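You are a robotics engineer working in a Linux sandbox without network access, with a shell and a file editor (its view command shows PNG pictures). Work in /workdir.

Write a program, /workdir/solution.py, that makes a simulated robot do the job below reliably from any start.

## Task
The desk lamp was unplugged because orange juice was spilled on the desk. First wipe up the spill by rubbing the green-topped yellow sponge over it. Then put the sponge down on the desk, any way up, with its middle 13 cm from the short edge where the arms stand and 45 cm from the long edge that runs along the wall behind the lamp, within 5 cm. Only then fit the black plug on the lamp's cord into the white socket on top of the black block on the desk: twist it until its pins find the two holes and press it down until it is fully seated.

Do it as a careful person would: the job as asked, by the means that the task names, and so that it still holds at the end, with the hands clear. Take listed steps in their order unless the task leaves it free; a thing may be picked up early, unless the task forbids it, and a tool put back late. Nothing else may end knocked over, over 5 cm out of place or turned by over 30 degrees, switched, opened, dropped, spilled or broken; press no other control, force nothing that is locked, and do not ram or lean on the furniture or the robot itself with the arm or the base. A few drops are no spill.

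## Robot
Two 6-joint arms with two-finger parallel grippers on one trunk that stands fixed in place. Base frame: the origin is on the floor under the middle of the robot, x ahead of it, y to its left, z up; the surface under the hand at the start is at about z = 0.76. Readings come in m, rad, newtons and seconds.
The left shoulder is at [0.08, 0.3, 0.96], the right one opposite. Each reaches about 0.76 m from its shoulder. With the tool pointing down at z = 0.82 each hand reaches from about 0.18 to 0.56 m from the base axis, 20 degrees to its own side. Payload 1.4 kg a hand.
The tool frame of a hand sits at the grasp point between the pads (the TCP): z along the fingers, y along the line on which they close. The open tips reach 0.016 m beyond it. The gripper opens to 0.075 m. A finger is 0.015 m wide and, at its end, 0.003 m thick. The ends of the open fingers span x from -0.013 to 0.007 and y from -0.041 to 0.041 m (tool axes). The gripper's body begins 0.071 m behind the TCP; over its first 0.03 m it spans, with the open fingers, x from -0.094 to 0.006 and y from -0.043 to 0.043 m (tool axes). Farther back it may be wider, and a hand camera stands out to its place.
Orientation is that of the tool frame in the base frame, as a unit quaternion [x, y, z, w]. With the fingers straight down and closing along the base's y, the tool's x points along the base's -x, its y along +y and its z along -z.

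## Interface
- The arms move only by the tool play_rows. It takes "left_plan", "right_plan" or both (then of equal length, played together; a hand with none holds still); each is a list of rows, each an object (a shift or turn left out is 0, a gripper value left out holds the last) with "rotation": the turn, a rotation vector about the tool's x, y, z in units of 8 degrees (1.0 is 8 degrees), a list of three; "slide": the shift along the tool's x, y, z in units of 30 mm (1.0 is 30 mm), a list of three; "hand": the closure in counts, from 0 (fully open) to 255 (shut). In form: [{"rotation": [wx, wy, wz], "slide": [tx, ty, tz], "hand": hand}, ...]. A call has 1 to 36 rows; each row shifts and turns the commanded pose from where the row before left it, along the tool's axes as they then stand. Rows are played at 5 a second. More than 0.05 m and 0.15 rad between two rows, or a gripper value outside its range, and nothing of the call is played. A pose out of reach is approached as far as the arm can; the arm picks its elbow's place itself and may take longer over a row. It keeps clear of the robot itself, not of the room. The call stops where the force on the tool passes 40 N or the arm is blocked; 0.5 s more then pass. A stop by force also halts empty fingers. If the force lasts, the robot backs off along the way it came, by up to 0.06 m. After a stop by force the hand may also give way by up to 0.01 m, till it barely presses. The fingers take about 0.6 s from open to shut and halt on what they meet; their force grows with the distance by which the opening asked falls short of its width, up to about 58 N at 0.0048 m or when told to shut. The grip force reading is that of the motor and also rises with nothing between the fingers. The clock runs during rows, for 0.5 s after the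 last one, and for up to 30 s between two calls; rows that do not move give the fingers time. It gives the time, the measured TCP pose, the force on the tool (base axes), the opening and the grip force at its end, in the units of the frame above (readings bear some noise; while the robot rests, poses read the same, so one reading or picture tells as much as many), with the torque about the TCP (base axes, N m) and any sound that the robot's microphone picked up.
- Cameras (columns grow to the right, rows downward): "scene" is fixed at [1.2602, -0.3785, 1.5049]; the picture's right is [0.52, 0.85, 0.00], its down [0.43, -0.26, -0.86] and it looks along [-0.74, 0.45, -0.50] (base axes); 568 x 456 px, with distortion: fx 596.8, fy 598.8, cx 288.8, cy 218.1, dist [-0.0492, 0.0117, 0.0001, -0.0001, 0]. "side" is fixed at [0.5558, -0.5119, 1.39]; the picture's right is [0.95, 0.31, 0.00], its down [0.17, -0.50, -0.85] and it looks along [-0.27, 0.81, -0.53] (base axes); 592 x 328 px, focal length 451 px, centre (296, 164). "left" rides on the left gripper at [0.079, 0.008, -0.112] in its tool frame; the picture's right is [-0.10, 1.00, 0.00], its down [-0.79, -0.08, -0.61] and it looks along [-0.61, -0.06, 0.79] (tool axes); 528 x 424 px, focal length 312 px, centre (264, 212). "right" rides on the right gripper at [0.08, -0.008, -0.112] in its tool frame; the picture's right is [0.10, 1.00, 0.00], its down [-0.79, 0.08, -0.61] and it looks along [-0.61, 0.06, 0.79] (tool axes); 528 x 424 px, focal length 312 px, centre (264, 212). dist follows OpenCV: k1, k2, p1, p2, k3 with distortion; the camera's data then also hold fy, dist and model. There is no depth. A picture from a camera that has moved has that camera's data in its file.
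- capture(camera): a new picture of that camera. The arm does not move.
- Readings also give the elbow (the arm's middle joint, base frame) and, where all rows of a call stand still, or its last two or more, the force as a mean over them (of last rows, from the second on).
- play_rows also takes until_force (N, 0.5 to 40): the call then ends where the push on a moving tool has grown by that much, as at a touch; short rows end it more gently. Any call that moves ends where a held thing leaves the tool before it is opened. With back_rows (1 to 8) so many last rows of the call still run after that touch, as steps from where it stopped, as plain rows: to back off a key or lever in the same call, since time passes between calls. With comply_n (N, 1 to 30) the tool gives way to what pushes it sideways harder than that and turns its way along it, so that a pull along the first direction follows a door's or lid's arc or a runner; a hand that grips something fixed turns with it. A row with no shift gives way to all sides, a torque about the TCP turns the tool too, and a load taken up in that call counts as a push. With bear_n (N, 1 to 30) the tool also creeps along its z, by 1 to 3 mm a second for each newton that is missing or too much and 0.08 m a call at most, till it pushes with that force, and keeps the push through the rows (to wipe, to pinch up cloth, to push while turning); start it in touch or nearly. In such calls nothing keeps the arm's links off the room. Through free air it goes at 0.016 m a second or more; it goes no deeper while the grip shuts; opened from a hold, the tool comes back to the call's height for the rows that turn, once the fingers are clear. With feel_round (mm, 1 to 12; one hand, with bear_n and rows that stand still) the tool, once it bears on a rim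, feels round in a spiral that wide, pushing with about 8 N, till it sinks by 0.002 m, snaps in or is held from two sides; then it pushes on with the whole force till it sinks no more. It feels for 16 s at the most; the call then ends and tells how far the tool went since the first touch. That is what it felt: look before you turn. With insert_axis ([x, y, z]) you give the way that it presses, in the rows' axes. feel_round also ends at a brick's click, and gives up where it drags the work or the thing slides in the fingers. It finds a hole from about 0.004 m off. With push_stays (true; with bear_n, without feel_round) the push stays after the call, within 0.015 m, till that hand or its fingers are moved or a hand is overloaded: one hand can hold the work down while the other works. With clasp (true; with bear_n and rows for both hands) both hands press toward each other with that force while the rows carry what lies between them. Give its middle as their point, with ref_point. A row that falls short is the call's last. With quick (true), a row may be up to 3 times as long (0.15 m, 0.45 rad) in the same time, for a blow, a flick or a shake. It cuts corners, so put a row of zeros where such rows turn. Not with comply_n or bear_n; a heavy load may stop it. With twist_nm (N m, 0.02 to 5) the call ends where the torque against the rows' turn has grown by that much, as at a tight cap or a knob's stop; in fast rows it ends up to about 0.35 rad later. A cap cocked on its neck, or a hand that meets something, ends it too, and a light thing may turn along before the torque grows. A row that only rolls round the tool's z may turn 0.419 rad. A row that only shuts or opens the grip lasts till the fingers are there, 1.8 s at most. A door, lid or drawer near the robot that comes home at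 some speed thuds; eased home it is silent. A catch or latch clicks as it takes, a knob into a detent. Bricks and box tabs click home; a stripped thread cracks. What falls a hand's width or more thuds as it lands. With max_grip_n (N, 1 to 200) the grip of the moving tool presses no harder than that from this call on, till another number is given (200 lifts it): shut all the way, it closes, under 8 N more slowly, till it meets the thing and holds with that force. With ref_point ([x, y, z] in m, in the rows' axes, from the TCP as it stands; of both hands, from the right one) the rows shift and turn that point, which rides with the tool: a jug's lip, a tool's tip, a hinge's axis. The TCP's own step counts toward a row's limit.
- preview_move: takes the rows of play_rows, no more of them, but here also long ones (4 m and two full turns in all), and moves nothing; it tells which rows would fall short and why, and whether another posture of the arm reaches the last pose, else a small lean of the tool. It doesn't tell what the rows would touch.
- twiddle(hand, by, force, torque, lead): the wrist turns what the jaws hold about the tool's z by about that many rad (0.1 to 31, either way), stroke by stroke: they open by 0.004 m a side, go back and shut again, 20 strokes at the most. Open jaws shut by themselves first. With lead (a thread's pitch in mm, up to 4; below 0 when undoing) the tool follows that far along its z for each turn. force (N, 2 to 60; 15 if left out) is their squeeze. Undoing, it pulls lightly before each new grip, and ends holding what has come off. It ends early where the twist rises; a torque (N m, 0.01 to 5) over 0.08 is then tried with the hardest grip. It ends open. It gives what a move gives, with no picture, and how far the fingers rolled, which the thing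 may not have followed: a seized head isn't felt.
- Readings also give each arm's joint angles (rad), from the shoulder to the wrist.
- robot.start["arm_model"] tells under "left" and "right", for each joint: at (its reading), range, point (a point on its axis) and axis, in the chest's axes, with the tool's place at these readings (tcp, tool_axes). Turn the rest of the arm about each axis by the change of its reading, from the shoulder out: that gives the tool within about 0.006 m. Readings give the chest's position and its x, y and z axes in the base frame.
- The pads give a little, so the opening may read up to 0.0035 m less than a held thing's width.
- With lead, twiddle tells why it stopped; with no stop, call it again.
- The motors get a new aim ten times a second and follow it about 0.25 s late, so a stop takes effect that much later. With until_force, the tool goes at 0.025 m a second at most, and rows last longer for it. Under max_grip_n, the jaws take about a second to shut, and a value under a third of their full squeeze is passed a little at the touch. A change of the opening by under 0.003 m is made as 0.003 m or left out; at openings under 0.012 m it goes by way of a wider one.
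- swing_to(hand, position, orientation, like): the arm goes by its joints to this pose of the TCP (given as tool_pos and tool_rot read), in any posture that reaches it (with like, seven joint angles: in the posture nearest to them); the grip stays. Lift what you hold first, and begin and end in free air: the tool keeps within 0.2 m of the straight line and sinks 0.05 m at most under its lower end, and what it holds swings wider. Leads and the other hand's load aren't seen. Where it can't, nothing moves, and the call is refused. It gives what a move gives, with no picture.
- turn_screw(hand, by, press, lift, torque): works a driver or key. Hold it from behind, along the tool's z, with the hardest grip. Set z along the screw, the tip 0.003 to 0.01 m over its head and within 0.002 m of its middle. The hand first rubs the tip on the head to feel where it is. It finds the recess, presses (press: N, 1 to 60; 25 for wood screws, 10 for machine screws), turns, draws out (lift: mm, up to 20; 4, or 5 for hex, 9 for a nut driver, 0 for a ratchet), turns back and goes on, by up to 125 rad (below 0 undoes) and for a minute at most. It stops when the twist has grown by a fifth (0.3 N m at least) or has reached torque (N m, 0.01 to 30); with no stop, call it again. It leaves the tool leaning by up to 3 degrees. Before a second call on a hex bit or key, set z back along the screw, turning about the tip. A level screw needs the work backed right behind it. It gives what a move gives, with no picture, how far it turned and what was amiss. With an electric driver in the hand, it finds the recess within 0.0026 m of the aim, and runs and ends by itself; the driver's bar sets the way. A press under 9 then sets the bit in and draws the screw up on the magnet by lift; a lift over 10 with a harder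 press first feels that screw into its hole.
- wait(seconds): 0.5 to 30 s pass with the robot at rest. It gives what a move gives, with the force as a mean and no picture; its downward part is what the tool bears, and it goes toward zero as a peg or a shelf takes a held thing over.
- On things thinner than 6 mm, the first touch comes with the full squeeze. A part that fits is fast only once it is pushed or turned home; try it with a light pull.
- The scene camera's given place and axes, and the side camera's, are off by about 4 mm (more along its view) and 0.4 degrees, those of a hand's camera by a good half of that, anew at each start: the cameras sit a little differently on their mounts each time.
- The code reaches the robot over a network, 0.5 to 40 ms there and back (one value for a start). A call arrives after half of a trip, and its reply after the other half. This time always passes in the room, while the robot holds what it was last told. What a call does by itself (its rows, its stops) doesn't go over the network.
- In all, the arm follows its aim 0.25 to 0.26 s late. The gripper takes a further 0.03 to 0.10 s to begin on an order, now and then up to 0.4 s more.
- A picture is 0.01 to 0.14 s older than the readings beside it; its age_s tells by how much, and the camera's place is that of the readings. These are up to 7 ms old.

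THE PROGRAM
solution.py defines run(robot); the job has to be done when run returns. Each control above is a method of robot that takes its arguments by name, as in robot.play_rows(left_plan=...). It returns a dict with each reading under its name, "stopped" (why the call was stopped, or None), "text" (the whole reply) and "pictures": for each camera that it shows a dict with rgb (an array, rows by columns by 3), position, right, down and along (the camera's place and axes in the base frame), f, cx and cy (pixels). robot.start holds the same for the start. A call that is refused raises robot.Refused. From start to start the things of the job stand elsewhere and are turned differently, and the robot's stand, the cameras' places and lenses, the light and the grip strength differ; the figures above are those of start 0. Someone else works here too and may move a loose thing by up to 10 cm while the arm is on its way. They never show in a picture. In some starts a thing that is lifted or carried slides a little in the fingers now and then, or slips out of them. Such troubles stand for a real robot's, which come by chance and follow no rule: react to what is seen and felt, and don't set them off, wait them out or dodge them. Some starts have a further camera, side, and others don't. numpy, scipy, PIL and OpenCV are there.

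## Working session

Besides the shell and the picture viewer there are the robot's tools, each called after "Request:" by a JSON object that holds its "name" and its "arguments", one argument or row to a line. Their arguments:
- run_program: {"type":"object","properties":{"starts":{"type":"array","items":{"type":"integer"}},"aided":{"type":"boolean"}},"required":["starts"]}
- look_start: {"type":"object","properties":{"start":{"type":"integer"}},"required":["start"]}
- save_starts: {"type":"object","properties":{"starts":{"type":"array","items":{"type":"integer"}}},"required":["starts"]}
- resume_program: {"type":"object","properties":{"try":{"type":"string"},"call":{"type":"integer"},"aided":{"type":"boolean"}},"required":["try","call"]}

Start 0 reads:
time: 0.0
left_tool_pos: [0.3017, 0.299, 1.0216]
left_tool_rot: [0.002, 1.0, -0.004, 0.0]
left_wrist_force: [0.4, 0.2, -0.8]
left_ft_torque: [-0.04, -0.01, 0.01]
left_grip_width: 0.0751
left_grip_force: 0.0
left_joint angles: [0.0, 0.063, 0.0, 1.595, 1.484, 1.564, -0.003]
left_elbow: [0.0972, 0.2998, 1.2231]
right_tool_pos: [0.2708, -0.0277, 0.9957]
right_tool_rot: [-0.001, 1.0, 0.004, -0.002]
right_wrist_force: [-0.1, -0.8, 0.1]
right_ft_torque: [-0.01, 0.05, 0.01]
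right_grip_width: 0.0751
right_grip_force: 0.0
right_joint angles: [0.815, 0.396, 0.0, 1.286, 1.456, 1.564, 0.813]
right_elbow: [0.1441, -0.2111, 1.2039]
chest position: [0.0001, -0.0001, 0.9601]
chest axes: [[1.0, 0.0, 0.0], [0.0, 1.0, 0.0], [0.0, 0.0, 1.0]]
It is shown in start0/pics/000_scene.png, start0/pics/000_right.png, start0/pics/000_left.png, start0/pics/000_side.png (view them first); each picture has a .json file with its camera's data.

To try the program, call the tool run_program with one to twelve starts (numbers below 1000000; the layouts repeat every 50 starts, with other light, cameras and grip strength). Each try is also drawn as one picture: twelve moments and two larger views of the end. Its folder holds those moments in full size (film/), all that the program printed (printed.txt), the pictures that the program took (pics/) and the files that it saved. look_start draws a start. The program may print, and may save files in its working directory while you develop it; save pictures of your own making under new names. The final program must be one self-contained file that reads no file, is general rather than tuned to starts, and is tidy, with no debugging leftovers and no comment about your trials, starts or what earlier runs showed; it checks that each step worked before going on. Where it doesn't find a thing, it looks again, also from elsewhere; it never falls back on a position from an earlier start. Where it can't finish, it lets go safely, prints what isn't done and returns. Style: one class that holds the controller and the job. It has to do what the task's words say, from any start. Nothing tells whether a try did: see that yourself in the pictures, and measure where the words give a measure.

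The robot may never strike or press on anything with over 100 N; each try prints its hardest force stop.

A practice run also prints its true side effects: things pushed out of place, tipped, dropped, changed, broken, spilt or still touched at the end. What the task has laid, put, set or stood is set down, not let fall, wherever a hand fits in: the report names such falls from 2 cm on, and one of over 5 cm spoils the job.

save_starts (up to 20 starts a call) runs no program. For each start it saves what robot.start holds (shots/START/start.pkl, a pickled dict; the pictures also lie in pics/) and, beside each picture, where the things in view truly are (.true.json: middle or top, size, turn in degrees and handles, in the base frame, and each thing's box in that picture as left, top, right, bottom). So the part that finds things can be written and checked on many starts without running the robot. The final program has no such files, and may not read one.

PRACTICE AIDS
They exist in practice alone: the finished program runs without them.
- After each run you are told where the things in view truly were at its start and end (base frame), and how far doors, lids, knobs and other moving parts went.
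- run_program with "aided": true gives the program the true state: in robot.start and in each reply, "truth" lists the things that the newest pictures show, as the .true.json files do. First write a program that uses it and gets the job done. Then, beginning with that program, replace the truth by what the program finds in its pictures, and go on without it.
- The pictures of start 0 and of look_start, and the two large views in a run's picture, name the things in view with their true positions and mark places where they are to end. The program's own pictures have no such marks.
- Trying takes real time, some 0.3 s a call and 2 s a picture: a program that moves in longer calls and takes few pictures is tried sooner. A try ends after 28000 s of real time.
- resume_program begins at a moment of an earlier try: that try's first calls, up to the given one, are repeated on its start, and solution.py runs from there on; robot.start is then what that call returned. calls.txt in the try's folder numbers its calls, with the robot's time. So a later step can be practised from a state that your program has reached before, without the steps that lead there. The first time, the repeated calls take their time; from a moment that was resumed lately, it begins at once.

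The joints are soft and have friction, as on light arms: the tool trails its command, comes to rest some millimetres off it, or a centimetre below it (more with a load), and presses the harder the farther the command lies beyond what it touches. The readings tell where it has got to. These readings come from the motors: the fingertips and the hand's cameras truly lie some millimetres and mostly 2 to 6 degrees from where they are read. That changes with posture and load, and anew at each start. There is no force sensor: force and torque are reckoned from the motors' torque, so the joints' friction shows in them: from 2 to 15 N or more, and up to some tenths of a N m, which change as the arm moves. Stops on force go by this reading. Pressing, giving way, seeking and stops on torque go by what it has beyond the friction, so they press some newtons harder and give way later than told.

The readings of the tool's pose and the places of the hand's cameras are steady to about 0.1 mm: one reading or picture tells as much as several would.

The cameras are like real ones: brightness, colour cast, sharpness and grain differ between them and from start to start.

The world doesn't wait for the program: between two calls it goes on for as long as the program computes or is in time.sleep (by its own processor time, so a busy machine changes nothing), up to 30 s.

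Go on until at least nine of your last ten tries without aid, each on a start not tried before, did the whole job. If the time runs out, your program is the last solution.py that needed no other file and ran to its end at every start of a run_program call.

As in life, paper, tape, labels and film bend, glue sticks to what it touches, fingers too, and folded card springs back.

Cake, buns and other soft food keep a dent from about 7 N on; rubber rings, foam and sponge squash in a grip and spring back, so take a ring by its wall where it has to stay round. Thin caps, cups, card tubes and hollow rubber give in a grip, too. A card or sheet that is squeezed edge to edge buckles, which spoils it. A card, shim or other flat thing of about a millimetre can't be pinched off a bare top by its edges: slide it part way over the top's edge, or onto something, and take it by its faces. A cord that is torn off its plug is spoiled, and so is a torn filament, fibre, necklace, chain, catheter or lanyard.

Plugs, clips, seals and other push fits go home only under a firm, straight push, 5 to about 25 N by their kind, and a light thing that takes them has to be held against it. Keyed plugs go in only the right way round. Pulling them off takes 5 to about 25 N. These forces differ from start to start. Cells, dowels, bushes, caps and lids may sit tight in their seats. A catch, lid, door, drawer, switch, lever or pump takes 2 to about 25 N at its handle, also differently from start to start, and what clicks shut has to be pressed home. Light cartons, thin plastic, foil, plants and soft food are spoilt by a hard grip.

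```bash
cd /workdir && ls -laR . | head -60 && cat start0/pics/*.json; nproc; python3 -c "import numpy, scipy, cv2, PIL; print(numpy.__version__, scipy.__version__, cv2.__version__, PIL.__version__)"; python3 --version
```

```text
.:
total 16
drwxr-xr-x  4 agent agent 4096 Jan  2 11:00 .
drwxr-xr-x 22 root  root  4096 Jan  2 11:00 ..
drwxr-xr-x  2 agent agent 4096 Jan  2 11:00 pics
drwxr-xr-x  3 agent agent 4096 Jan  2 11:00 start0

./pics:
total 8
drwxr-xr-x 2 agent agent 4096 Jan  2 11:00 .
drwxr-xr-x 4 agent agent 4096 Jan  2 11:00 ..

./start0:
total 12
drwxr-xr-x 3 agent agent 4096 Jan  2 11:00 .
drwxr-xr-x 4 agent agent 4096 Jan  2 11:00 ..
drwxr-xr-x 2 agent agent 4096 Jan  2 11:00 pics

./start0/pics:
total 1244
drwxr-xr-x 2 agent agent   4096 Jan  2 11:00 .
drwxr-xr-x 3 agent agent   4096 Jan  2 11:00 ..
-rw-r--r-- 1 agent agent    199 Jan  1  1970 000_left.json
-rw-r--r-- 1 agent agent 289948 Jan  1  1970 000_left.png
-rw-r--r-- 1 agent agent    199 Jan  1  1970 000_right.json
-rw-r--r-- 1 agent agent 287182 Jan  1  1970 000_right.png
-rw-r--r-- 1 agent agent    274 Jan  1  1970 000_scene.json
-rw-r--r-- 1 agent agent 408646 Jan  1  1970 000_scene.png
-rw-r--r-- 1 agent agent    194 Jan  1  1970 000_side.json
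-rw-r--r-- 1 agent agent 255806 Jan  1  1970 000_side.png
{"position": [0.2227, 0.307, 1.1342], "right": [0.1011, 0.9948, -0.0068], "down": [0.7876, -0.0758, 0.6115], "along": [0.6078, -0.0672, -0.7912], "f": 312.1, "cx": 264.0, "cy": 212.0, "age_s": 0.122}{"position": [0.1904, -0.0348, 1.1082], "right": [-0.0992, 0.9951, 0.0075], "down": [0.7892, 0.0741, 0.6097], "along": [0.6062, 0.0664, -0.7926], "f": 312.1, "cx": 264.0, "cy": 212.0, "age_s": 0.102}{"position": [1.2602, -0.3785, 1.5049], "right": [0.5216, 0.8532, 0.0], "down": [0.43, -0.2629, -0.8637], "along": [-0.7369, 0.4505, -0.504], "f": 596.8, "cx": 288.8, "cy": 218.1, "fy": 598.8, "dist": [-0.0492, 0.0117, 0.0001, -0.0001, 0], "model": "radial", "age_s": 0.102}{"position": [0.5558, -0.5119, 1.39], "right": [0.9492, 0.3147, 0.0], "down": [0.1653, -0.4985, -0.851], "along": [-0.2678, 0.8077, -0.5252], "f": 450.6, "cx": 296.0, "cy": 164.0, "age_s": 0.12}2
2.3.5 1.16.1 4.12.0 12.3.0
Python 3.13.15
```

View /workdir/start0/pics/000_scene.png

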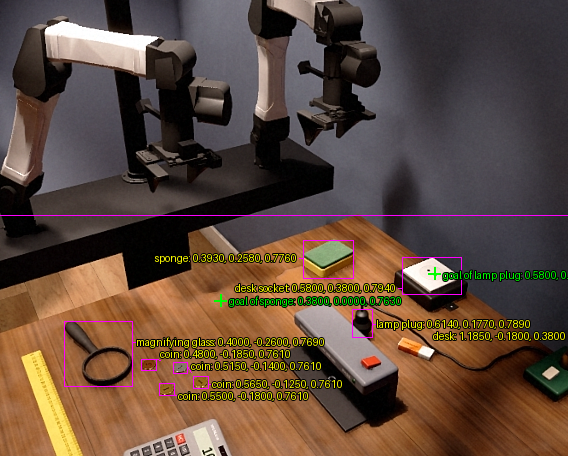

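View /workdir/start0/pics/000_right.png

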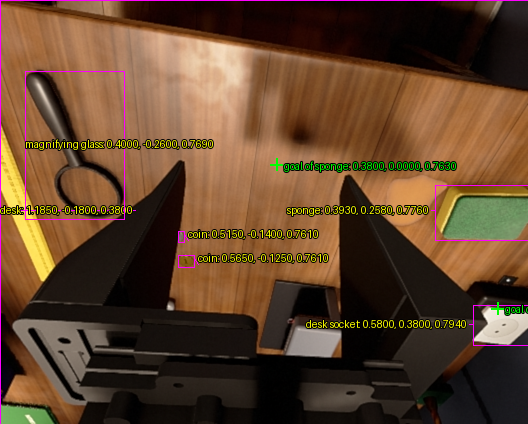

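View /workdir/start0/pics/000_left.png

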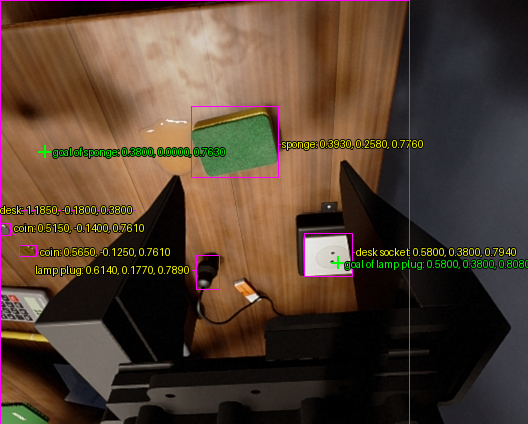

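View /workdir/start0/pics/000_side.png

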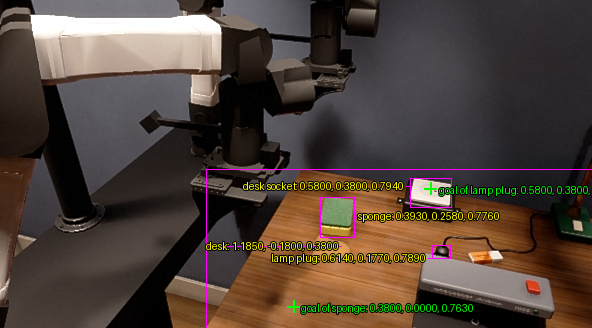

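Request:
{"name": "save_starts", "arguments": {
  "starts": [0,1,2,3,4,5,6,7,8,9,10,11,12,13,14,15,16,17,18,19]
}}

```text
shots/0: start.pkl, pics/000_scene.true.json, pics/000_right.true.json, pics/000_left.true.json, pics/000_side.true.json
shots/1: start.pkl, pics/000_scene.true.json, pics/000_right.true.json, pics/000_left.true.json, pics/000_side.true.json
shots/2: start.pkl, pics/000_scene.true.json, pics/000_right.true.json, pics/000_left.true.json, pics/000_side.true.json
shots/3: start.pkl, pics/000_scene.true.json, pics/000_right.true.json, pics/000_left.true.json, pics/000_side.true.json
shots/4: start.pkl, pics/000_scene.true.json, pics/000_right.true.json, pics/000_left.true.json, pics/000_side.true.json
shots/5: start.pkl, pics/000_scene.true.json, pics/000_right.true.json, pics/000_left.true.json, pics/000_side.true.json
shots/6: start.pkl, pics/000_scene.true.json, pics/000_right.true.json, pics/000_left.true.json, pics/000_side.true.json
shots/7: start.pkl, pics/000_scene.true.json, pics/000_right.true.json, pics/000_left.true.json, pics/000_side.true.json
shots/8: start.pkl, pics/000_scene.true.json, pics/000_right.true.json, pics/000_left.true.json, pics/000_side.true.json
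shots/9: start.pkl, pics/000_scene.true.json, pics/000_right.true.json, pics/000_left.true.json, pics/000_side.true.json
shots/10: start.pkl, pics/000_scene.true.json, pics/000_right.true.json, pics/000_left.true.json, pics/000_side.true.json
shots/11: start.pkl, pics/000_scene.true.json, pics/000_right.true.json, pics/000_left.true.json, pics/000_side.true.json
shots/12: start.pkl, pics/000_scene.true.json, pics/000_right.true.json, pics/000_left.true.json, pics/000_side.true.json
shots/13: start.pkl, pics/000_scene.true.json, pics/000_right.true.json, pics/000_left.true.json, pics/000_side.true.json
shots/14: start.pkl, pics/000_scene.true.json, pics/000_right.true.json, pics/000_left.true.json, pics/000_side.true.json
shots/15: start.pkl, pics/000_scene.true.json, pics/000_right.true.json, pics/000_left.true.json, pics/000_side.true.json
shots/16: start.pkl, pics/000_scene.true.json, pics/000_right.true.json, pics/000_left.true.json, pics/000_side.true.json
shots/17: start.pkl, pics/000_scene.true.json, pics/000_right.true.json, pics/000_left.true.json, pics/000_side.true.json
shots/18: start.pkl, pics/000_scene.true.json, pics/000_right.true.json, pics/000_left.true.json, pics/000_side.true.json
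shots/19: start.pkl, pics/000_scene.true.json, pics/000_right.true.json, pics/000_left.true.json, pics/000_side.true.json
```

```bash
cd /workdir && ls -R shots | head -40; cat shots/0/pics/*scene*.true.json
```

```text
shots:
0
1
10
11
12
13
14
15
16
17
18
19
2
3
4
5
6
7
8
9

shots/0:
pics
start.pkl

shots/0/pics:
000_left.json
000_left.png
000_left.true.json
000_right.json
000_right.png
000_right.true.json
000_scene.json
000_scene.png
000_scene.true.json
000_side.json
000_side.png
000_side.true.json

{"time_s": 0.0, "things": [{"name": "sponge", "centre": [0.393, 0.258, 0.776], "corners": [[0.416, 0.307, 0.763], [0.357, 0.298, 0.777], [0.37, 0.209, 0.789], [0.429, 0.218, 0.763]], "top_z": 0.792, "box": [303, 240, 353, 278]}, {"name": "desk", "centre": [1.185, -0.18, 0.38], "size": [1.87, 1.26, 0.76], "yaw": 0.0, "tilt": 0, "foot_top_z": [0.0, 0.76], "box": [-13, 215, 590, 458]}, {"name": "lamp plug", "centre": [0.614, 0.177, 0.789], "size": [0.036, 0.036, 0.059], "yaw": 6.0, "tilt": 4, "foot_top_z": [0.759, 0.82], "box": [352, 309, 372, 337]}, {"name": "desk socket", "centre": [0.58, 0.38, 0.794], "size": [0.084, 0.084, 0.022], "yaw": 0.0, "tilt": 0, "foot_top_z": [0.783, 0.805], "box": [402, 257, 461, 294]}, {"name": "coin", "centre": [0.48, -0.185, 0.761], "size": [0.024, 0.024, 0.002], "yaw": 150.0, "tilt": 0, "foot_top_z": [0.76, 0.762], "box": [141, 359, 156, 370]}, {"name": "magnifying glass", "centre": [0.4, -0.26, 0.769], "size": [0.19, 0.083, 0.018], "yaw": 12.0, "tilt": 0, "foot_top_z": [0.76, 0.778], "handles": [[0.353, -0.27, 0.769]], "box": [64, 321, 132, 386]}, {"name": "coin", "centre": [0.515, -0.14, 0.761], "size": [0.024, 0.024, 0.002], "yaw": 50.0, "tilt": 0, "foot_top_z": [0.76, 0.762], "box": [173, 362, 187, 373]}, {"name": "coin", "centre": [0.565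, -0.125, 0.761], "size": [0.024, 0.024, 0.002], "yaw": 100.0, "tilt": 0, "foot_top_z": [0.76, 0.762], "box": [193, 376, 208, 388]}, {"name": "coin", "centre": [0.55, -0.18, 0.761], "size": [0.024, 0.024, 0.002], "yaw": 0.0, "tilt": 0, "foot_top_z": [0.76, 0.762], "box": [159, 383, 174, 395]}]}
```

```bash
cd /workdir && cat > /tmp/a.py <<'E'
import pickle, json, numpy as np
s=pickle.load(open('shots/0/start.pkl','rb'))
for k,v in s.items():
    if k=='pictures':
        for c,p in v.items(): print(c,{a:(b.shape if a=='rgb' else b) for a,b in p.items()})
    else: print(k,':',v)
for i in range(20):
    s=pickle.load(open(f'shots/{i}/start.pkl','rb'))
    th={}
    for c in s['pictures']:
        for t in json.load(open(f'shots/{i}/pics/000_{c}.true.json'))['things']:
            th[t['name']]=t
    print(i, list(s['pictures']), np.round(s['left_tool_pos'],3), np.round(s['right_tool_pos'],3), s['pictures']['scene']['position'], s['pictures']['scene']['rgb'].shape,s['pictures']['left']['rgb'].shape)
    for n in ['sponge','lamp plug','desk socket','desk']:
        t=th.get(n)
        if t: print('   ',n,t['centre'],t.get('yaw'),t.get('tilt'),t.get('size'),t.get('corners',''))
    print('   ',[n for n in th if n not in ['sponge','lamp plug','desk socket','desk']])
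E
python3 /tmp/a.py
```

```text
stopped : None
text : time: 0.0
left_tool_pos: [0.3017, 0.299, 1.0216]
left_tool_rot: [0.002, 1.0, -0.004, 0.0]
left_wrist_force: [0.4, 0.2, -0.8]
left_ft_torque: [-0.04, -0.01, 0.01]
left_grip_width: 0.0751
left_grip_force: 0.0
left_joint angles: [0.0, 0.063, 0.0, 1.595, 1.484, 1.564, -0.003]
left_elbow: [0.0972, 0.2998, 1.2231]
right_tool_pos: [0.2708, -0.0277, 0.9957]
right_tool_rot: [-0.001, 1.0, 0.004, -0.002]
right_wrist_force: [-0.1, -0.8, 0.1]
right_ft_torque: [-0.01, 0.05, 0.01]
right_grip_width: 0.0751
right_grip_force: 0.0
right_joint angles: [0.815, 0.396, 0.0, 1.286, 1.456, 1.564, 0.813]
right_elbow: [0.1441, -0.2111, 1.2039]
chest position: [0.0001, -0.0001, 0.9601]
chest axes: [[1.0, 0.0, 0.0], [0.0, 1.0, 0.0], [0.0, 0.0, 1.0]]
time : 0.0
left_tool_pos : [0.3017, 0.299, 1.0216]
left_tool_rot : [0.002, 1.0, -0.004, 0.0]
left_wrist_force : [0.4, 0.2, -0.8]
left_ft_torque : [-0.04, -0.01, 0.01]
left_grip_width : 0.0751
left_grip_force : 0.0
left_joint angles : [0.0, 0.063, 0.0, 1.595, 1.484, 1.564, -0.003]
left_elbow : [0.0972, 0.2998, 1.2231]
right_tool_pos : [0.2708, -0.0277, 0.9957]
right_tool_rot : [-0.001, 1.0, 0.004, -0.002]
right_wrist_force : [-0.1, -0.8, 0.1]
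right_ft_torque : [-0.01, 0.05, 0.01]
right_grip_width : 0.0751
right_grip_force : 0.0
right_joint angles : [0.815, 0.396, 0.0, 1.286, 1.456, 1.564, 0.813]
right_elbow : [0.1441, -0.2111, 1.2039]
chest position : [0.0001, -0.0001, 0.9601]
chest axes : [[1.0, 0.0, 0.0], [0.0, 1.0, 0.0], [0.0, 0.0, 1.0]]
scene {'position': array([ 1.2602, -0.3785,  1.5049]), 'right': array([0.5216, 0.8532, 0.    ]), 'down': array([ 0.43  , -0.2629, -0.8637]), 'along': array([-0.7369,  0.4505, -0.504 ]), 'f': 596.8, 'cx': 288.8, 'cy': 218.1, 'fy': 598.8, 'dist': array([-0.0492,  0.0117,  0.0001, -0.0001,  0.    ]), 'model': 'radial', 'age_s': 0.102, 'rgb': (456, 568, 3)}
right {'position': array([ 0.1904, -0.0348,  1.1082]), 'right': array([-0.0992,  0.9951,  0.0075]), 'down': array([0.7892, 0.0741, 0.6097]), 'along': array([ 0.6062,  0.0664, -0.7926]), 'f': 312.1, 'cx': 264.0, 'cy': 212.0, 'age_s': 0.102, 'rgb': (424, 528, 3)}
left {'position': array([0.2227, 0.307 , 1.1342]), 'right': array([ 0.1011,  0.9948, -0.0068]), 'down': array([ 0.7876, -0.0758,  0.6115]), 'along': array([ 0.6078, -0.0672, -0.7912]), 'f': 312.1, 'cx': 264.0, 'cy': 212.0, 'age_s': 0.122, 'rgb': (424, 528, 3)}
side {'position': array([ 0.5558, -0.5119,  1.39  ]), 'right': array([0.9492, 0.3147, 0.    ]), 'down': array([ 0.1653, -0.4985, -0.851 ]), 'along': array([-0.2678,  0.8077, -0.5252]), 'f': 450.6, 'cx': 296.0, 'cy': 164.0, 'age_s': 0.12, 'rgb': (328, 592, 3)}
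arm_model : {'left': {'at': [0.0007, 0.06248, 0.0, 1.59541, 1.48405, 1.56416, -0.00314], 'range': [[-2.58309, 3.01942], [-1.53589, 2.05949], [0.0, 0.0], [0.03491, 3.05433], [-1.53589, 1.53589], [0.03491, 3.10669], [-2.05949, 2.05949]], 'point': [[0.06, 0.3, -0.0409], [0.08, 0.3, 0.0], [0.08, 0.3, 0.0], [0.0965, 0.3, 0.2635], [0.3458, 0.2998, 0.3019], [0.3853, 0.2998, 0.2279], [0.3458, 0.2996, 0.1926]], 'axis': [[0.0, 0.0, -1.0], [0.0006, 1.0, 0.0], [0.0, 0.0, 0.0], [0.0006, 1.0, 0.0], [0.0006, 1.0, 0.0], [1.0, -0.0006, -0.0003], [0.0003, 0.0067, 1.0]], 'slides': [False, False, False, False, False, False, False], 'tcp': [0.3017, 0.2989, 0.0617], 'tool_axes': [[-1.0, 0.0038, 0.0003], [0.0038, 1.0, -0.0067], [-0.0003, -0.0067, -1.0]]}, 'right': {'at': [0.81542, 0.39619, 0.0, 1.28718, 1.45491, 1.56382, 0.81402], 'range': [[-2.58309, 3.01942], [-1.53589, 2.05949], [0.0, 0.0], [0.03491, 3.05433], [-1.53589, 1.53589], [0.03491, 3.10669], [-2.05949, 2.05949]], 'point': [[0.06, -0.3, -0.0409], [0.0737, -0.2854, 0.0], [0.0737, -0.2854, 0.0], [0.1435, -0.2113, 0.2436], [0.315, -0.0291, 0.2757], [0.3423, -0.0002, 0.2018], [0.3151, -0.0287, 0.1664]], 'axis': [[0.0, 0.0, 1.0], [-0.7281, 0.6855, 0.0], [0.0, 0.0, 0.0], [-0.7281, 0.6855, 0.0], [-0.7281, 0.6855, 0.0], [-0.6855, -0.728, -0.0034], [-0.0027, 0.0072, -1.0]], 'slides': [False, False, False, False, False, False, False], 'tcp': [0.2708, -0.0278, 0.0355], 'tool_axes': [[-1.0, -0.0014, 0.0027], [-0.0014, 1.0, 0.0073], [-0.0027, 0.0072, -1.0]]}}
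0 ['scene', 'right', 'left', 'side'] [0.302 0.299 1.022] [ 0.271 -0.028  0.996] [ 1.2602 -0.3785  1.5049] (456, 568, 3) (424, 528, 3)
    sponge [0.393, 0.258, 0.776] None None None [[0.416, 0.307, 0.763], [0.357, 0.298, 0.777], [0.37, 0.209, 0.789], [0.429, 0.218, 0.763]]
    lamp plug [0.614, 0.177, 0.789] 6.0 4 [0.036, 0.036, 0.059] 
    desk socket [0.58, 0.38, 0.794] 0.0 0 [0.084, 0.084, 0.022] 
    desk [1.185, -0.18, 0.38] 0.0 0 [1.87, 1.26, 0.76] 
    ['coin', 'magnifying glass']
1 ['scene', 'right', 'left', 'side'] [0.277 0.28  1.024] [0.271 0.01  0.995] [0.9562 0.0319 1.473 ] (456, 568, 3) (424, 528, 3)
    sponge [0.346, 0.269, 0.776] None None None [[0.376, 0.314, 0.777], [0.293, 0.279, 0.763], [0.316, 0.224, 0.777], [0.399, 0.259, 0.789]]
    lamp plug [0.557, 0.251, 0.789] -30.0 8 [0.036, 0.036, 0.059] 
    desk socket [0.53, 0.38, 0.794] 0.0 0 [0.084, 0.084, 0.022] 
    desk [1.135, -0.18, 0.38] 0.0 0 [1.87, 1.26, 0.76] 
    ['coin', 'magnifying glass', 'note checker']
2 ['scene', 'right', 'left', 'side'] [0.278 0.281 0.995] [0.272 0.004 0.996] [0.9647 0.2808 1.4998] (456, 568, 3) (424, 528, 3)
    sponge [0.364, 0.262, 0.776] None None None [[0.345, 0.312, 0.763], [0.31, 0.264, 0.763], [0.383, 0.211, 0.777], [0.418, 0.26, 0.763]]
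    lamp plug [0.484, 0.3, 0.789] -107.0 1 [0.036, 0.036, 0.059] 
    desk socket [0.58, 0.38, 0.794] 0.0 0 [0.084, 0.084, 0.022] 
    desk [1.185, -0.18, 0.38] 0.0 0 [1.87, 1.26, 0.76] 
    ['coin', 'magnifying glass', 'lamp cord']
3 ['scene', 'right', 'left', 'side'] [0.303 0.382 0.995] [0.273 0.005 0.995] [1.0514 0.1525 1.402 ] (456, 568, 3) (424, 528, 3)
    sponge [0.372, 0.242, 0.776] None None None [[0.411, 0.279, 0.763], [0.323, 0.264, 0.763], [0.333, 0.205, 0.763], [0.421, 0.22, 0.777]]
    lamp plug [0.546, 0.23, 0.789] -26.0 2 [0.036, 0.036, 0.059] 
    desk socket [0.58, 0.38, 0.794] 0.0 0 [0.084, 0.084, 0.022] 
    desk [1.185, -0.18, 0.38] 0.0 0 [1.87, 1.26, 0.76] 
    ['coin', 'magnifying glass']
4 ['scene', 'right', 'left', 'side'] [0.27  0.195 1.03 ] [ 0.264 -0.072  0.996] [ 1.2499 -0.1505  1.8112] (456, 568, 3) (424, 528, 3)
    sponge [0.518, 0.158, 0.776] None None None [[0.559, 0.193, 0.763], [0.47, 0.183, 0.777], [0.477, 0.123, 0.763], [0.566, 0.133, 0.763]]
    lamp plug [0.687, 0.076, 0.789] 134.0 1 [0.036, 0.036, 0.059] 
    desk socket [0.73, 0.28, 0.794] 0.0 0 [0.084, 0.084, 0.022] 
    desk [1.335, -0.28, 0.38] 0.0 0 [1.87, 1.26, 0.76] 
    []
5 ['scene', 'right', 'left', 'side'] [0.311 0.245 0.995] [0.273 0.002 0.996] [1.017  0.0266 1.4418] (456, 568, 3) (424, 528, 3)
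    sponge [0.38, 0.21, 0.776] None None None [[0.425, 0.24, 0.763], [0.335, 0.24, 0.763], [0.335, 0.18, 0.763], [0.425, 0.18, 0.789]]
    lamp plug [0.604, 0.177, 0.789] 103.0 1 [0.036, 0.036, 0.059] 
    desk socket [0.58, 0.33, 0.794] 0.0 0 [0.084, 0.084, 0.022] 
    desk [1.185, -0.23, 0.38] 0.0 0 [1.87, 1.26, 0.76] 
    ['coin', 'magnifying glass', 'note checker']
6 ['scene', 'right', 'left', 'side'] [0.251 0.302 0.994] [ 0.397 -0.298  0.884] [ 0.759  -0.4783  1.5222] (456, 568, 3) (424, 528, 3)
    sponge [0.337, 0.268, 0.776] None None None [[0.311, 0.315, 0.777], [0.283, 0.262, 0.763], [0.363, 0.221, 0.763], [0.391, 0.274, 0.763]]
    lamp plug [0.478, 0.3, 0.789] 94.0 1 [0.036, 0.036, 0.059] 
    desk socket [0.53, 0.38, 0.794] 0.0 0 [0.084, 0.084, 0.022] 
    desk [1.135, -0.18, 0.38] 0.0 0 [1.87, 1.26, 0.76] 
    ['magnifying glass', 'ruler', 'coin', 'calculator', 'highlighter', 'usb stick', 'lamp cord']
7 ['scene', 'right', 'left', 'side'] [0.272 0.007 0.997] [ 0.283 -0.274  1.03 ] [ 1.3318 -0.6624  1.5844] (456, 568, 3) (424, 528, 3)
    sponge [0.547, -0.115, 0.776] None None None [[0.59, -0.083, 0.777], [0.5, -0.087, 0.789], [0.503, -0.147, 0.763], [0.593, -0.143, 0.763]]
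    lamp plug [0.724, -0.306, 0.789] -112.0 3 [0.036, 0.036, 0.059] 
    desk socket [0.785, -0.177, 0.794] -45.0 0 [0.084, 0.084, 0.022] 
    desk [0.817, -1.001, 0.38] -45.0 0 [1.87, 1.26, 0.76] 
    ['coin', 'magnifying glass']
8 ['scene', 'right', 'left', 'side'] [0.281 0.178 1.029] [ 0.27  -0.024  0.996] [1.2894 0.354  1.8217] (456, 568, 3) (424, 528, 3)
    sponge [0.563, 0.215, 0.776] None None None [[0.564, 0.269, 0.777], [0.513, 0.236, 0.763], [0.562, 0.161, 0.763], [0.613, 0.194, 0.763]]
    lamp plug [0.791, 0.194, 0.789] -101.0 1 [0.036, 0.036, 0.059] 
    desk socket [0.78, 0.33, 0.794] 0.0 0 [0.084, 0.084, 0.022] 
    desk [1.385, -0.23, 0.38] 0.0 0 [1.87, 1.26, 0.76] 
    []
9 ['scene', 'right', 'left', 'side'] [0.29  0.344 1.02 ] [ 0.398 -0.297  0.884] [ 0.2354 -0.4818  1.6471] (456, 568, 3) (424, 528, 3)
    sponge [0.436, 0.243, 0.776] None None None [[0.433, 0.297, 0.763], [0.385, 0.261, 0.789], [0.439, 0.189, 0.777], [0.487, 0.225, 0.763]]
    lamp plug [0.519, 0.342, 0.789] -122.0 6 [0.036, 0.036, 0.059] 
    desk socket [0.63, 0.38, 0.794] 0.0 0 [0.084, 0.084, 0.022] 
    desk [1.235, -0.18, 0.38] 0.0 0 [1.87, 1.26, 0.76] 
    ['magnifying glass', 'ruler', 'coin', 'calculator']
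10 ['scene', 'right', 'left', 'side'] [0.291 0.268 0.995] [0.272 0.008 0.996] [0.9573 0.3817 1.465 ] (456, 568, 3) (424, 528, 3)
    sponge [0.376, 0.264, 0.776] None None None [[0.397, 0.314, 0.763], [0.338, 0.302, 0.777], [0.355, 0.214, 0.789], [0.414, 0.226, 0.777]]
    lamp plug [0.502, 0.158, 0.789] 142.0 8 [0.036, 0.036, 0.059] 
    desk socket [0.58, 0.38, 0.794] 0.0 0 [0.084, 0.084, 0.022] 
    desk [1.185, -0.18, 0.38] 0.0 0 [1.87, 1.26, 0.76] 
    ['coin', 'magnifying glass', 'lamp cord']
11 ['scene', 'right', 'left', 'side'] [0.292 0.158 1.031] [ 0.259 -0.086  0.995] [ 1.1532 -0.1433  1.3921] (456, 568, 3) (424, 528, 3)
    sponge [0.515, 0.172, 0.776] None None None [[0.504, 0.225, 0.777], [0.462, 0.182, 0.763], [0.527, 0.119, 0.763], [0.568, 0.162, 0.763]]
    lamp plug [0.744, 0.128, 0.789] 117.0 0 [0.036, 0.036, 0.059] 
    desk socket [0.73, 0.28, 0.794] 0.0 0 [0.084, 0.084, 0.022] 
    desk [1.335, -0.28, 0.38] 0.0 0 [1.87, 1.26, 0.76] 
    []
12 ['scene', 'right', 'left', 'side'] [0.309 0.318 1.033] [0.274 0.018 0.995] [ 1.0492 -0.0041  1.4495] (456, 568, 3) (424, 528, 3)
    sponge [0.419, 0.274, 0.776] None None None [[0.438, 0.325, 0.763], [0.38, 0.311, 0.763], [0.4, 0.224, 0.777], [0.458, 0.237, 0.763]]
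    lamp plug [0.621, 0.214, 0.777] 29.0 105 [0.036, 0.036, 0.059] 
    desk socket [0.63, 0.38, 0.794] 0.0 0 [0.084, 0.084, 0.022] 
    desk [1.235, -0.18, 0.38] 0.0 0 [1.87, 1.26, 0.76] 
    ['coin', 'magnifying glass']
13 ['scene', 'right', 'left', 'side'] [0.315 0.291 0.995] [0.273 0.011 0.995] [1.1171 0.2289 1.3818] (456, 568, 3) (424, 528, 3)
    sponge [0.395, 0.273, 0.776] None None None [[0.371, 0.321, 0.777], [0.341, 0.269, 0.763], [0.419, 0.225, 0.763], [0.449, 0.277, 0.763]]
    lamp plug [0.679, 0.176, 0.789] -78.0 2 [0.036, 0.036, 0.059] 
    desk socket [0.58, 0.38, 0.794] 0.0 0 [0.084, 0.084, 0.022] 
    desk [1.185, -0.18, 0.38] 0.0 0 [1.87, 1.26, 0.76] 
    ['coin', 'magnifying glass']
14 ['scene', 'right', 'left', 'side'] [0.256 0.301 1.026] [ 0.272 -0.002  0.996] [1.0823 0.1686 1.4334] (456, 568, 3) (424, 528, 3)
    sponge [0.44, 0.273, 0.776] None None None [[0.438, 0.327, 0.777], [0.389, 0.291, 0.763], [0.443, 0.219, 0.763], [0.491, 0.255, 0.763]]
    lamp plug [0.559, 0.311, 0.789] 34.0 2 [0.036, 0.036, 0.059] 
    desk socket [0.63, 0.38, 0.794] 0.0 0 [0.084, 0.084, 0.022] 
    desk [1.235, -0.18, 0.38] 0.0 0 [1.87, 1.26, 0.76] 
    ['coin', 'magnifying glass']
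15 ['scene', 'right', 'left', 'side'] [0.284 0.276 0.996] [0.272 0.    0.996] [ 0.5358 -0.4551  1.4742] (456, 568, 3) (424, 528, 3)
    sponge [0.384, 0.244, 0.776] None None None [[0.355, 0.29, 0.789], [0.331, 0.235, 0.763], [0.413, 0.198, 0.763], [0.437, 0.253, 0.763]]
    lamp plug [0.597, 0.178, 0.789] -45.0 0 [0.036, 0.036, 0.059] 
    desk socket [0.58, 0.38, 0.794] 0.0 0 [0.084, 0.084, 0.022] 
    desk [1.185, -0.18, 0.38] 0.0 0 [1.87, 1.26, 0.76] 
    ['coin', 'magnifying glass']
16 ['scene', 'right', 'left', 'side'] [0.33  0.216 0.995] [ 0.268 -0.044  0.996] [1.146  0.1815 1.4295] (456, 568, 3) (424, 528, 3)
    sponge [0.537, 0.154, 0.776] None None None [[0.537, 0.208, 0.763], [0.487, 0.133, 0.763], [0.537, 0.1, 0.777], [0.587, 0.175, 0.789]]
    lamp plug [0.698, 0.108, 0.78] -141.0 66 [0.036, 0.036, 0.059] 
    desk socket [0.73, 0.28, 0.794] 0.0 0 [0.084, 0.084, 0.022] 
    desk [1.335, -0.28, 0.38] 0.0 0 [1.87, 1.26, 0.76] 
    []
17 ['scene', 'right', 'left', 'side'] [0.269 0.34  0.994] [ 0.397 -0.303  0.884] [ 0.7556 -0.6208  1.4096] (456, 568, 3) (424, 528, 3)
    sponge [0.393, 0.271, 0.776] None None None [[0.389, 0.325, 0.763], [0.345, 0.247, 0.777], [0.397, 0.217, 0.763], [0.441, 0.295, 0.763]]
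    lamp plug [0.517, 0.181, 0.789] -92.0 6 [0.036, 0.036, 0.059] 
    desk socket [0.58, 0.38, 0.794] 0.0 0 [0.084, 0.084, 0.022] 
    desk [1.185, -0.18, 0.38] 0.0 0 [1.87, 1.26, 0.76] 
    ['magnifying glass', 'ruler', 'coin', 'calculator', 'highlighter', 'usb stick']
18 ['scene', 'right', 'left', 'side'] [0.294 0.262 1.015] [0.271 0.015 0.996] [0.9123 0.4293 1.537 ] (456, 568, 3) (424, 528, 3)
    sponge [0.414, 0.268, 0.776] None None None [[0.421, 0.321, 0.789], [0.368, 0.295, 0.777], [0.407, 0.215, 0.763], [0.46, 0.241, 0.777]]
    lamp plug [0.585, 0.238, 0.778] 8.0 90 [0.036, 0.036, 0.059] 
    desk socket [0.63, 0.38, 0.794] 0.0 0 [0.084, 0.084, 0.022] 
    desk [1.235, -0.18, 0.38] 0.0 0 [1.87, 1.26, 0.76] 
    ['coin', 'magnifying glass']
19 ['scene', 'right', 'left', 'side'] [0.264 0.292 0.994] [ 0.272 -0.009  0.996] [0.8074 0.0719 1.6088] (456, 568, 3) (424, 528, 3)
    sponge [0.319, 0.245, 0.776] None None None [[0.302, 0.296, 0.777], [0.265, 0.249, 0.763], [0.336, 0.194, 0.763], [0.373, 0.241, 0.789]]
    lamp plug [0.54, 0.182, 0.789] -20.0 1 [0.036, 0.036, 0.059] 
    desk socket [0.53, 0.38, 0.794] 0.0 0 [0.084, 0.084, 0.022] 
    desk [1.135, -0.18, 0.38] 0.0 0 [1.87, 1.26, 0.76] 
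    ['coin', 'magnifying glass', 'note checker', 'ruler']
```

Request:
{"name": "save_starts", "arguments": {
  "starts": [20,21,22,23,24,25,26,27,28,29,30,31,32,33,34,35,36,37,38,39]
}}

```text
shots/20: start.pkl, pics/000_scene.true.json, pics/000_right.true.json, pics/000_left.true.json, pics/000_side.true.json
shots/21: start.pkl, pics/000_scene.true.json, pics/000_right.true.json, pics/000_left.true.json, pics/000_side.true.json
shots/22: start.pkl, pics/000_scene.true.json, pics/000_right.true.json, pics/000_left.true.json, pics/000_side.true.json
shots/23: start.pkl, pics/000_scene.true.json, pics/000_right.true.json, pics/000_left.true.json, pics/000_side.true.json
shots/24: start.pkl, pics/000_scene.true.json, pics/000_right.true.json, pics/000_left.true.json, pics/000_side.true.json
shots/25: start.pkl, pics/000_scene.true.json, pics/000_right.true.json, pics/000_left.true.json, pics/000_side.true.json
shots/26: start.pkl, pics/000_scene.true.json, pics/000_right.true.json, pics/000_left.true.json, pics/000_side.true.json
shots/27: start.pkl, pics/000_scene.true.json, pics/000_right.true.json, pics/000_left.true.json, pics/000_side.true.json
shots/28: start.pkl, pics/000_scene.true.json, pics/000_right.true.json, pics/000_left.true.json, pics/000_side.true.json
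shots/29: start.pkl, pics/000_scene.true.json, pics/000_right.true.json, pics/000_left.true.json, pics/000_side.true.json
shots/30: start.pkl, pics/000_scene.true.json, pics/000_right.true.json, pics/000_left.true.json, pics/000_side.true.json
shots/31: start.pkl, pics/000_scene.true.json, pics/000_right.true.json, pics/000_left.true.json, pics/000_side.true.json
shots/32: start.pkl, pics/000_scene.true.json, pics/000_right.true.json, pics/000_left.true.json, pics/000_side.true.json
shots/33: start.pkl, pics/000_scene.true.json, pics/000_right.true.json, pics/000_left.true.json, pics/000_side.true.json
shots/34: start.pkl, pics/000_scene.true.json, pics/000_right.true.json, pics/000_left.true.json, pics/000_side.true.json
shots/35: start.pkl, pics/000_scene.true.json, pics/000_right.true.json, pics/000_left.true.json, pics/000_side.true.json
shots/36: start.pkl, pics/000_scene.true.json, pics/000_right.true.json, pics/000_left.true.json, pics/000_side.true.json
shots/37: start.pkl, pics/000_scene.true.json, pics/000_right.true.json, pics/000_left.true.json, pics/000_side.true.json
shots/38: start.pkl, pics/000_scene.true.json, pics/000_right.true.json, pics/000_left.true.json, pics/000_side.true.json
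shots/39: start.pkl, pics/000_scene.true.json, pics/000_right.true.json, pics/000_left.true.json, pics/000_side.true.json
```

```bash
cd /workdir && mkdir -p dev && cat > dev/sheet.py <<'E'
import sys, cv2, numpy as np, os
cam=sys.argv[1]; out=sys.argv[2]; ids=[int(a) for a in sys.argv[3:]]
ims=[]
for i in ids:
    f=f'shots/{i}/pics/000_{cam}.png'
    im=cv2.imread(f) if os.path.exists(f) else None
    if im is None: im=np.zeros_like(ims[0])
    cv2.putText(im,str(i),(5,25),0,0.9,(0,255,255),2)
    ims.append(im)
n=3
while len(ims)%n: ims.append(np.zeros_like(ims[0]))
cv2.imwrite(out,np.vstack([np.hstack(ims[k:k+n]) for k in range(0,len(ims),n)]))
E
python3 dev/sheet.py scene /tmp/s1.png 0 1 2 3 4 5 6 7 8; python3 dev/sheet.py left /tmp/l1.png 0 1 2 3 4 5 6 7 8;python3 dev/sheet.py scene /tmp/s2.png 9 10 11 12 13 14 16 17 18; python3 dev/sheet.py left /tmp/l2.png 9 10 11 12 13 14 16 17 18
```

```text
(no output)
```

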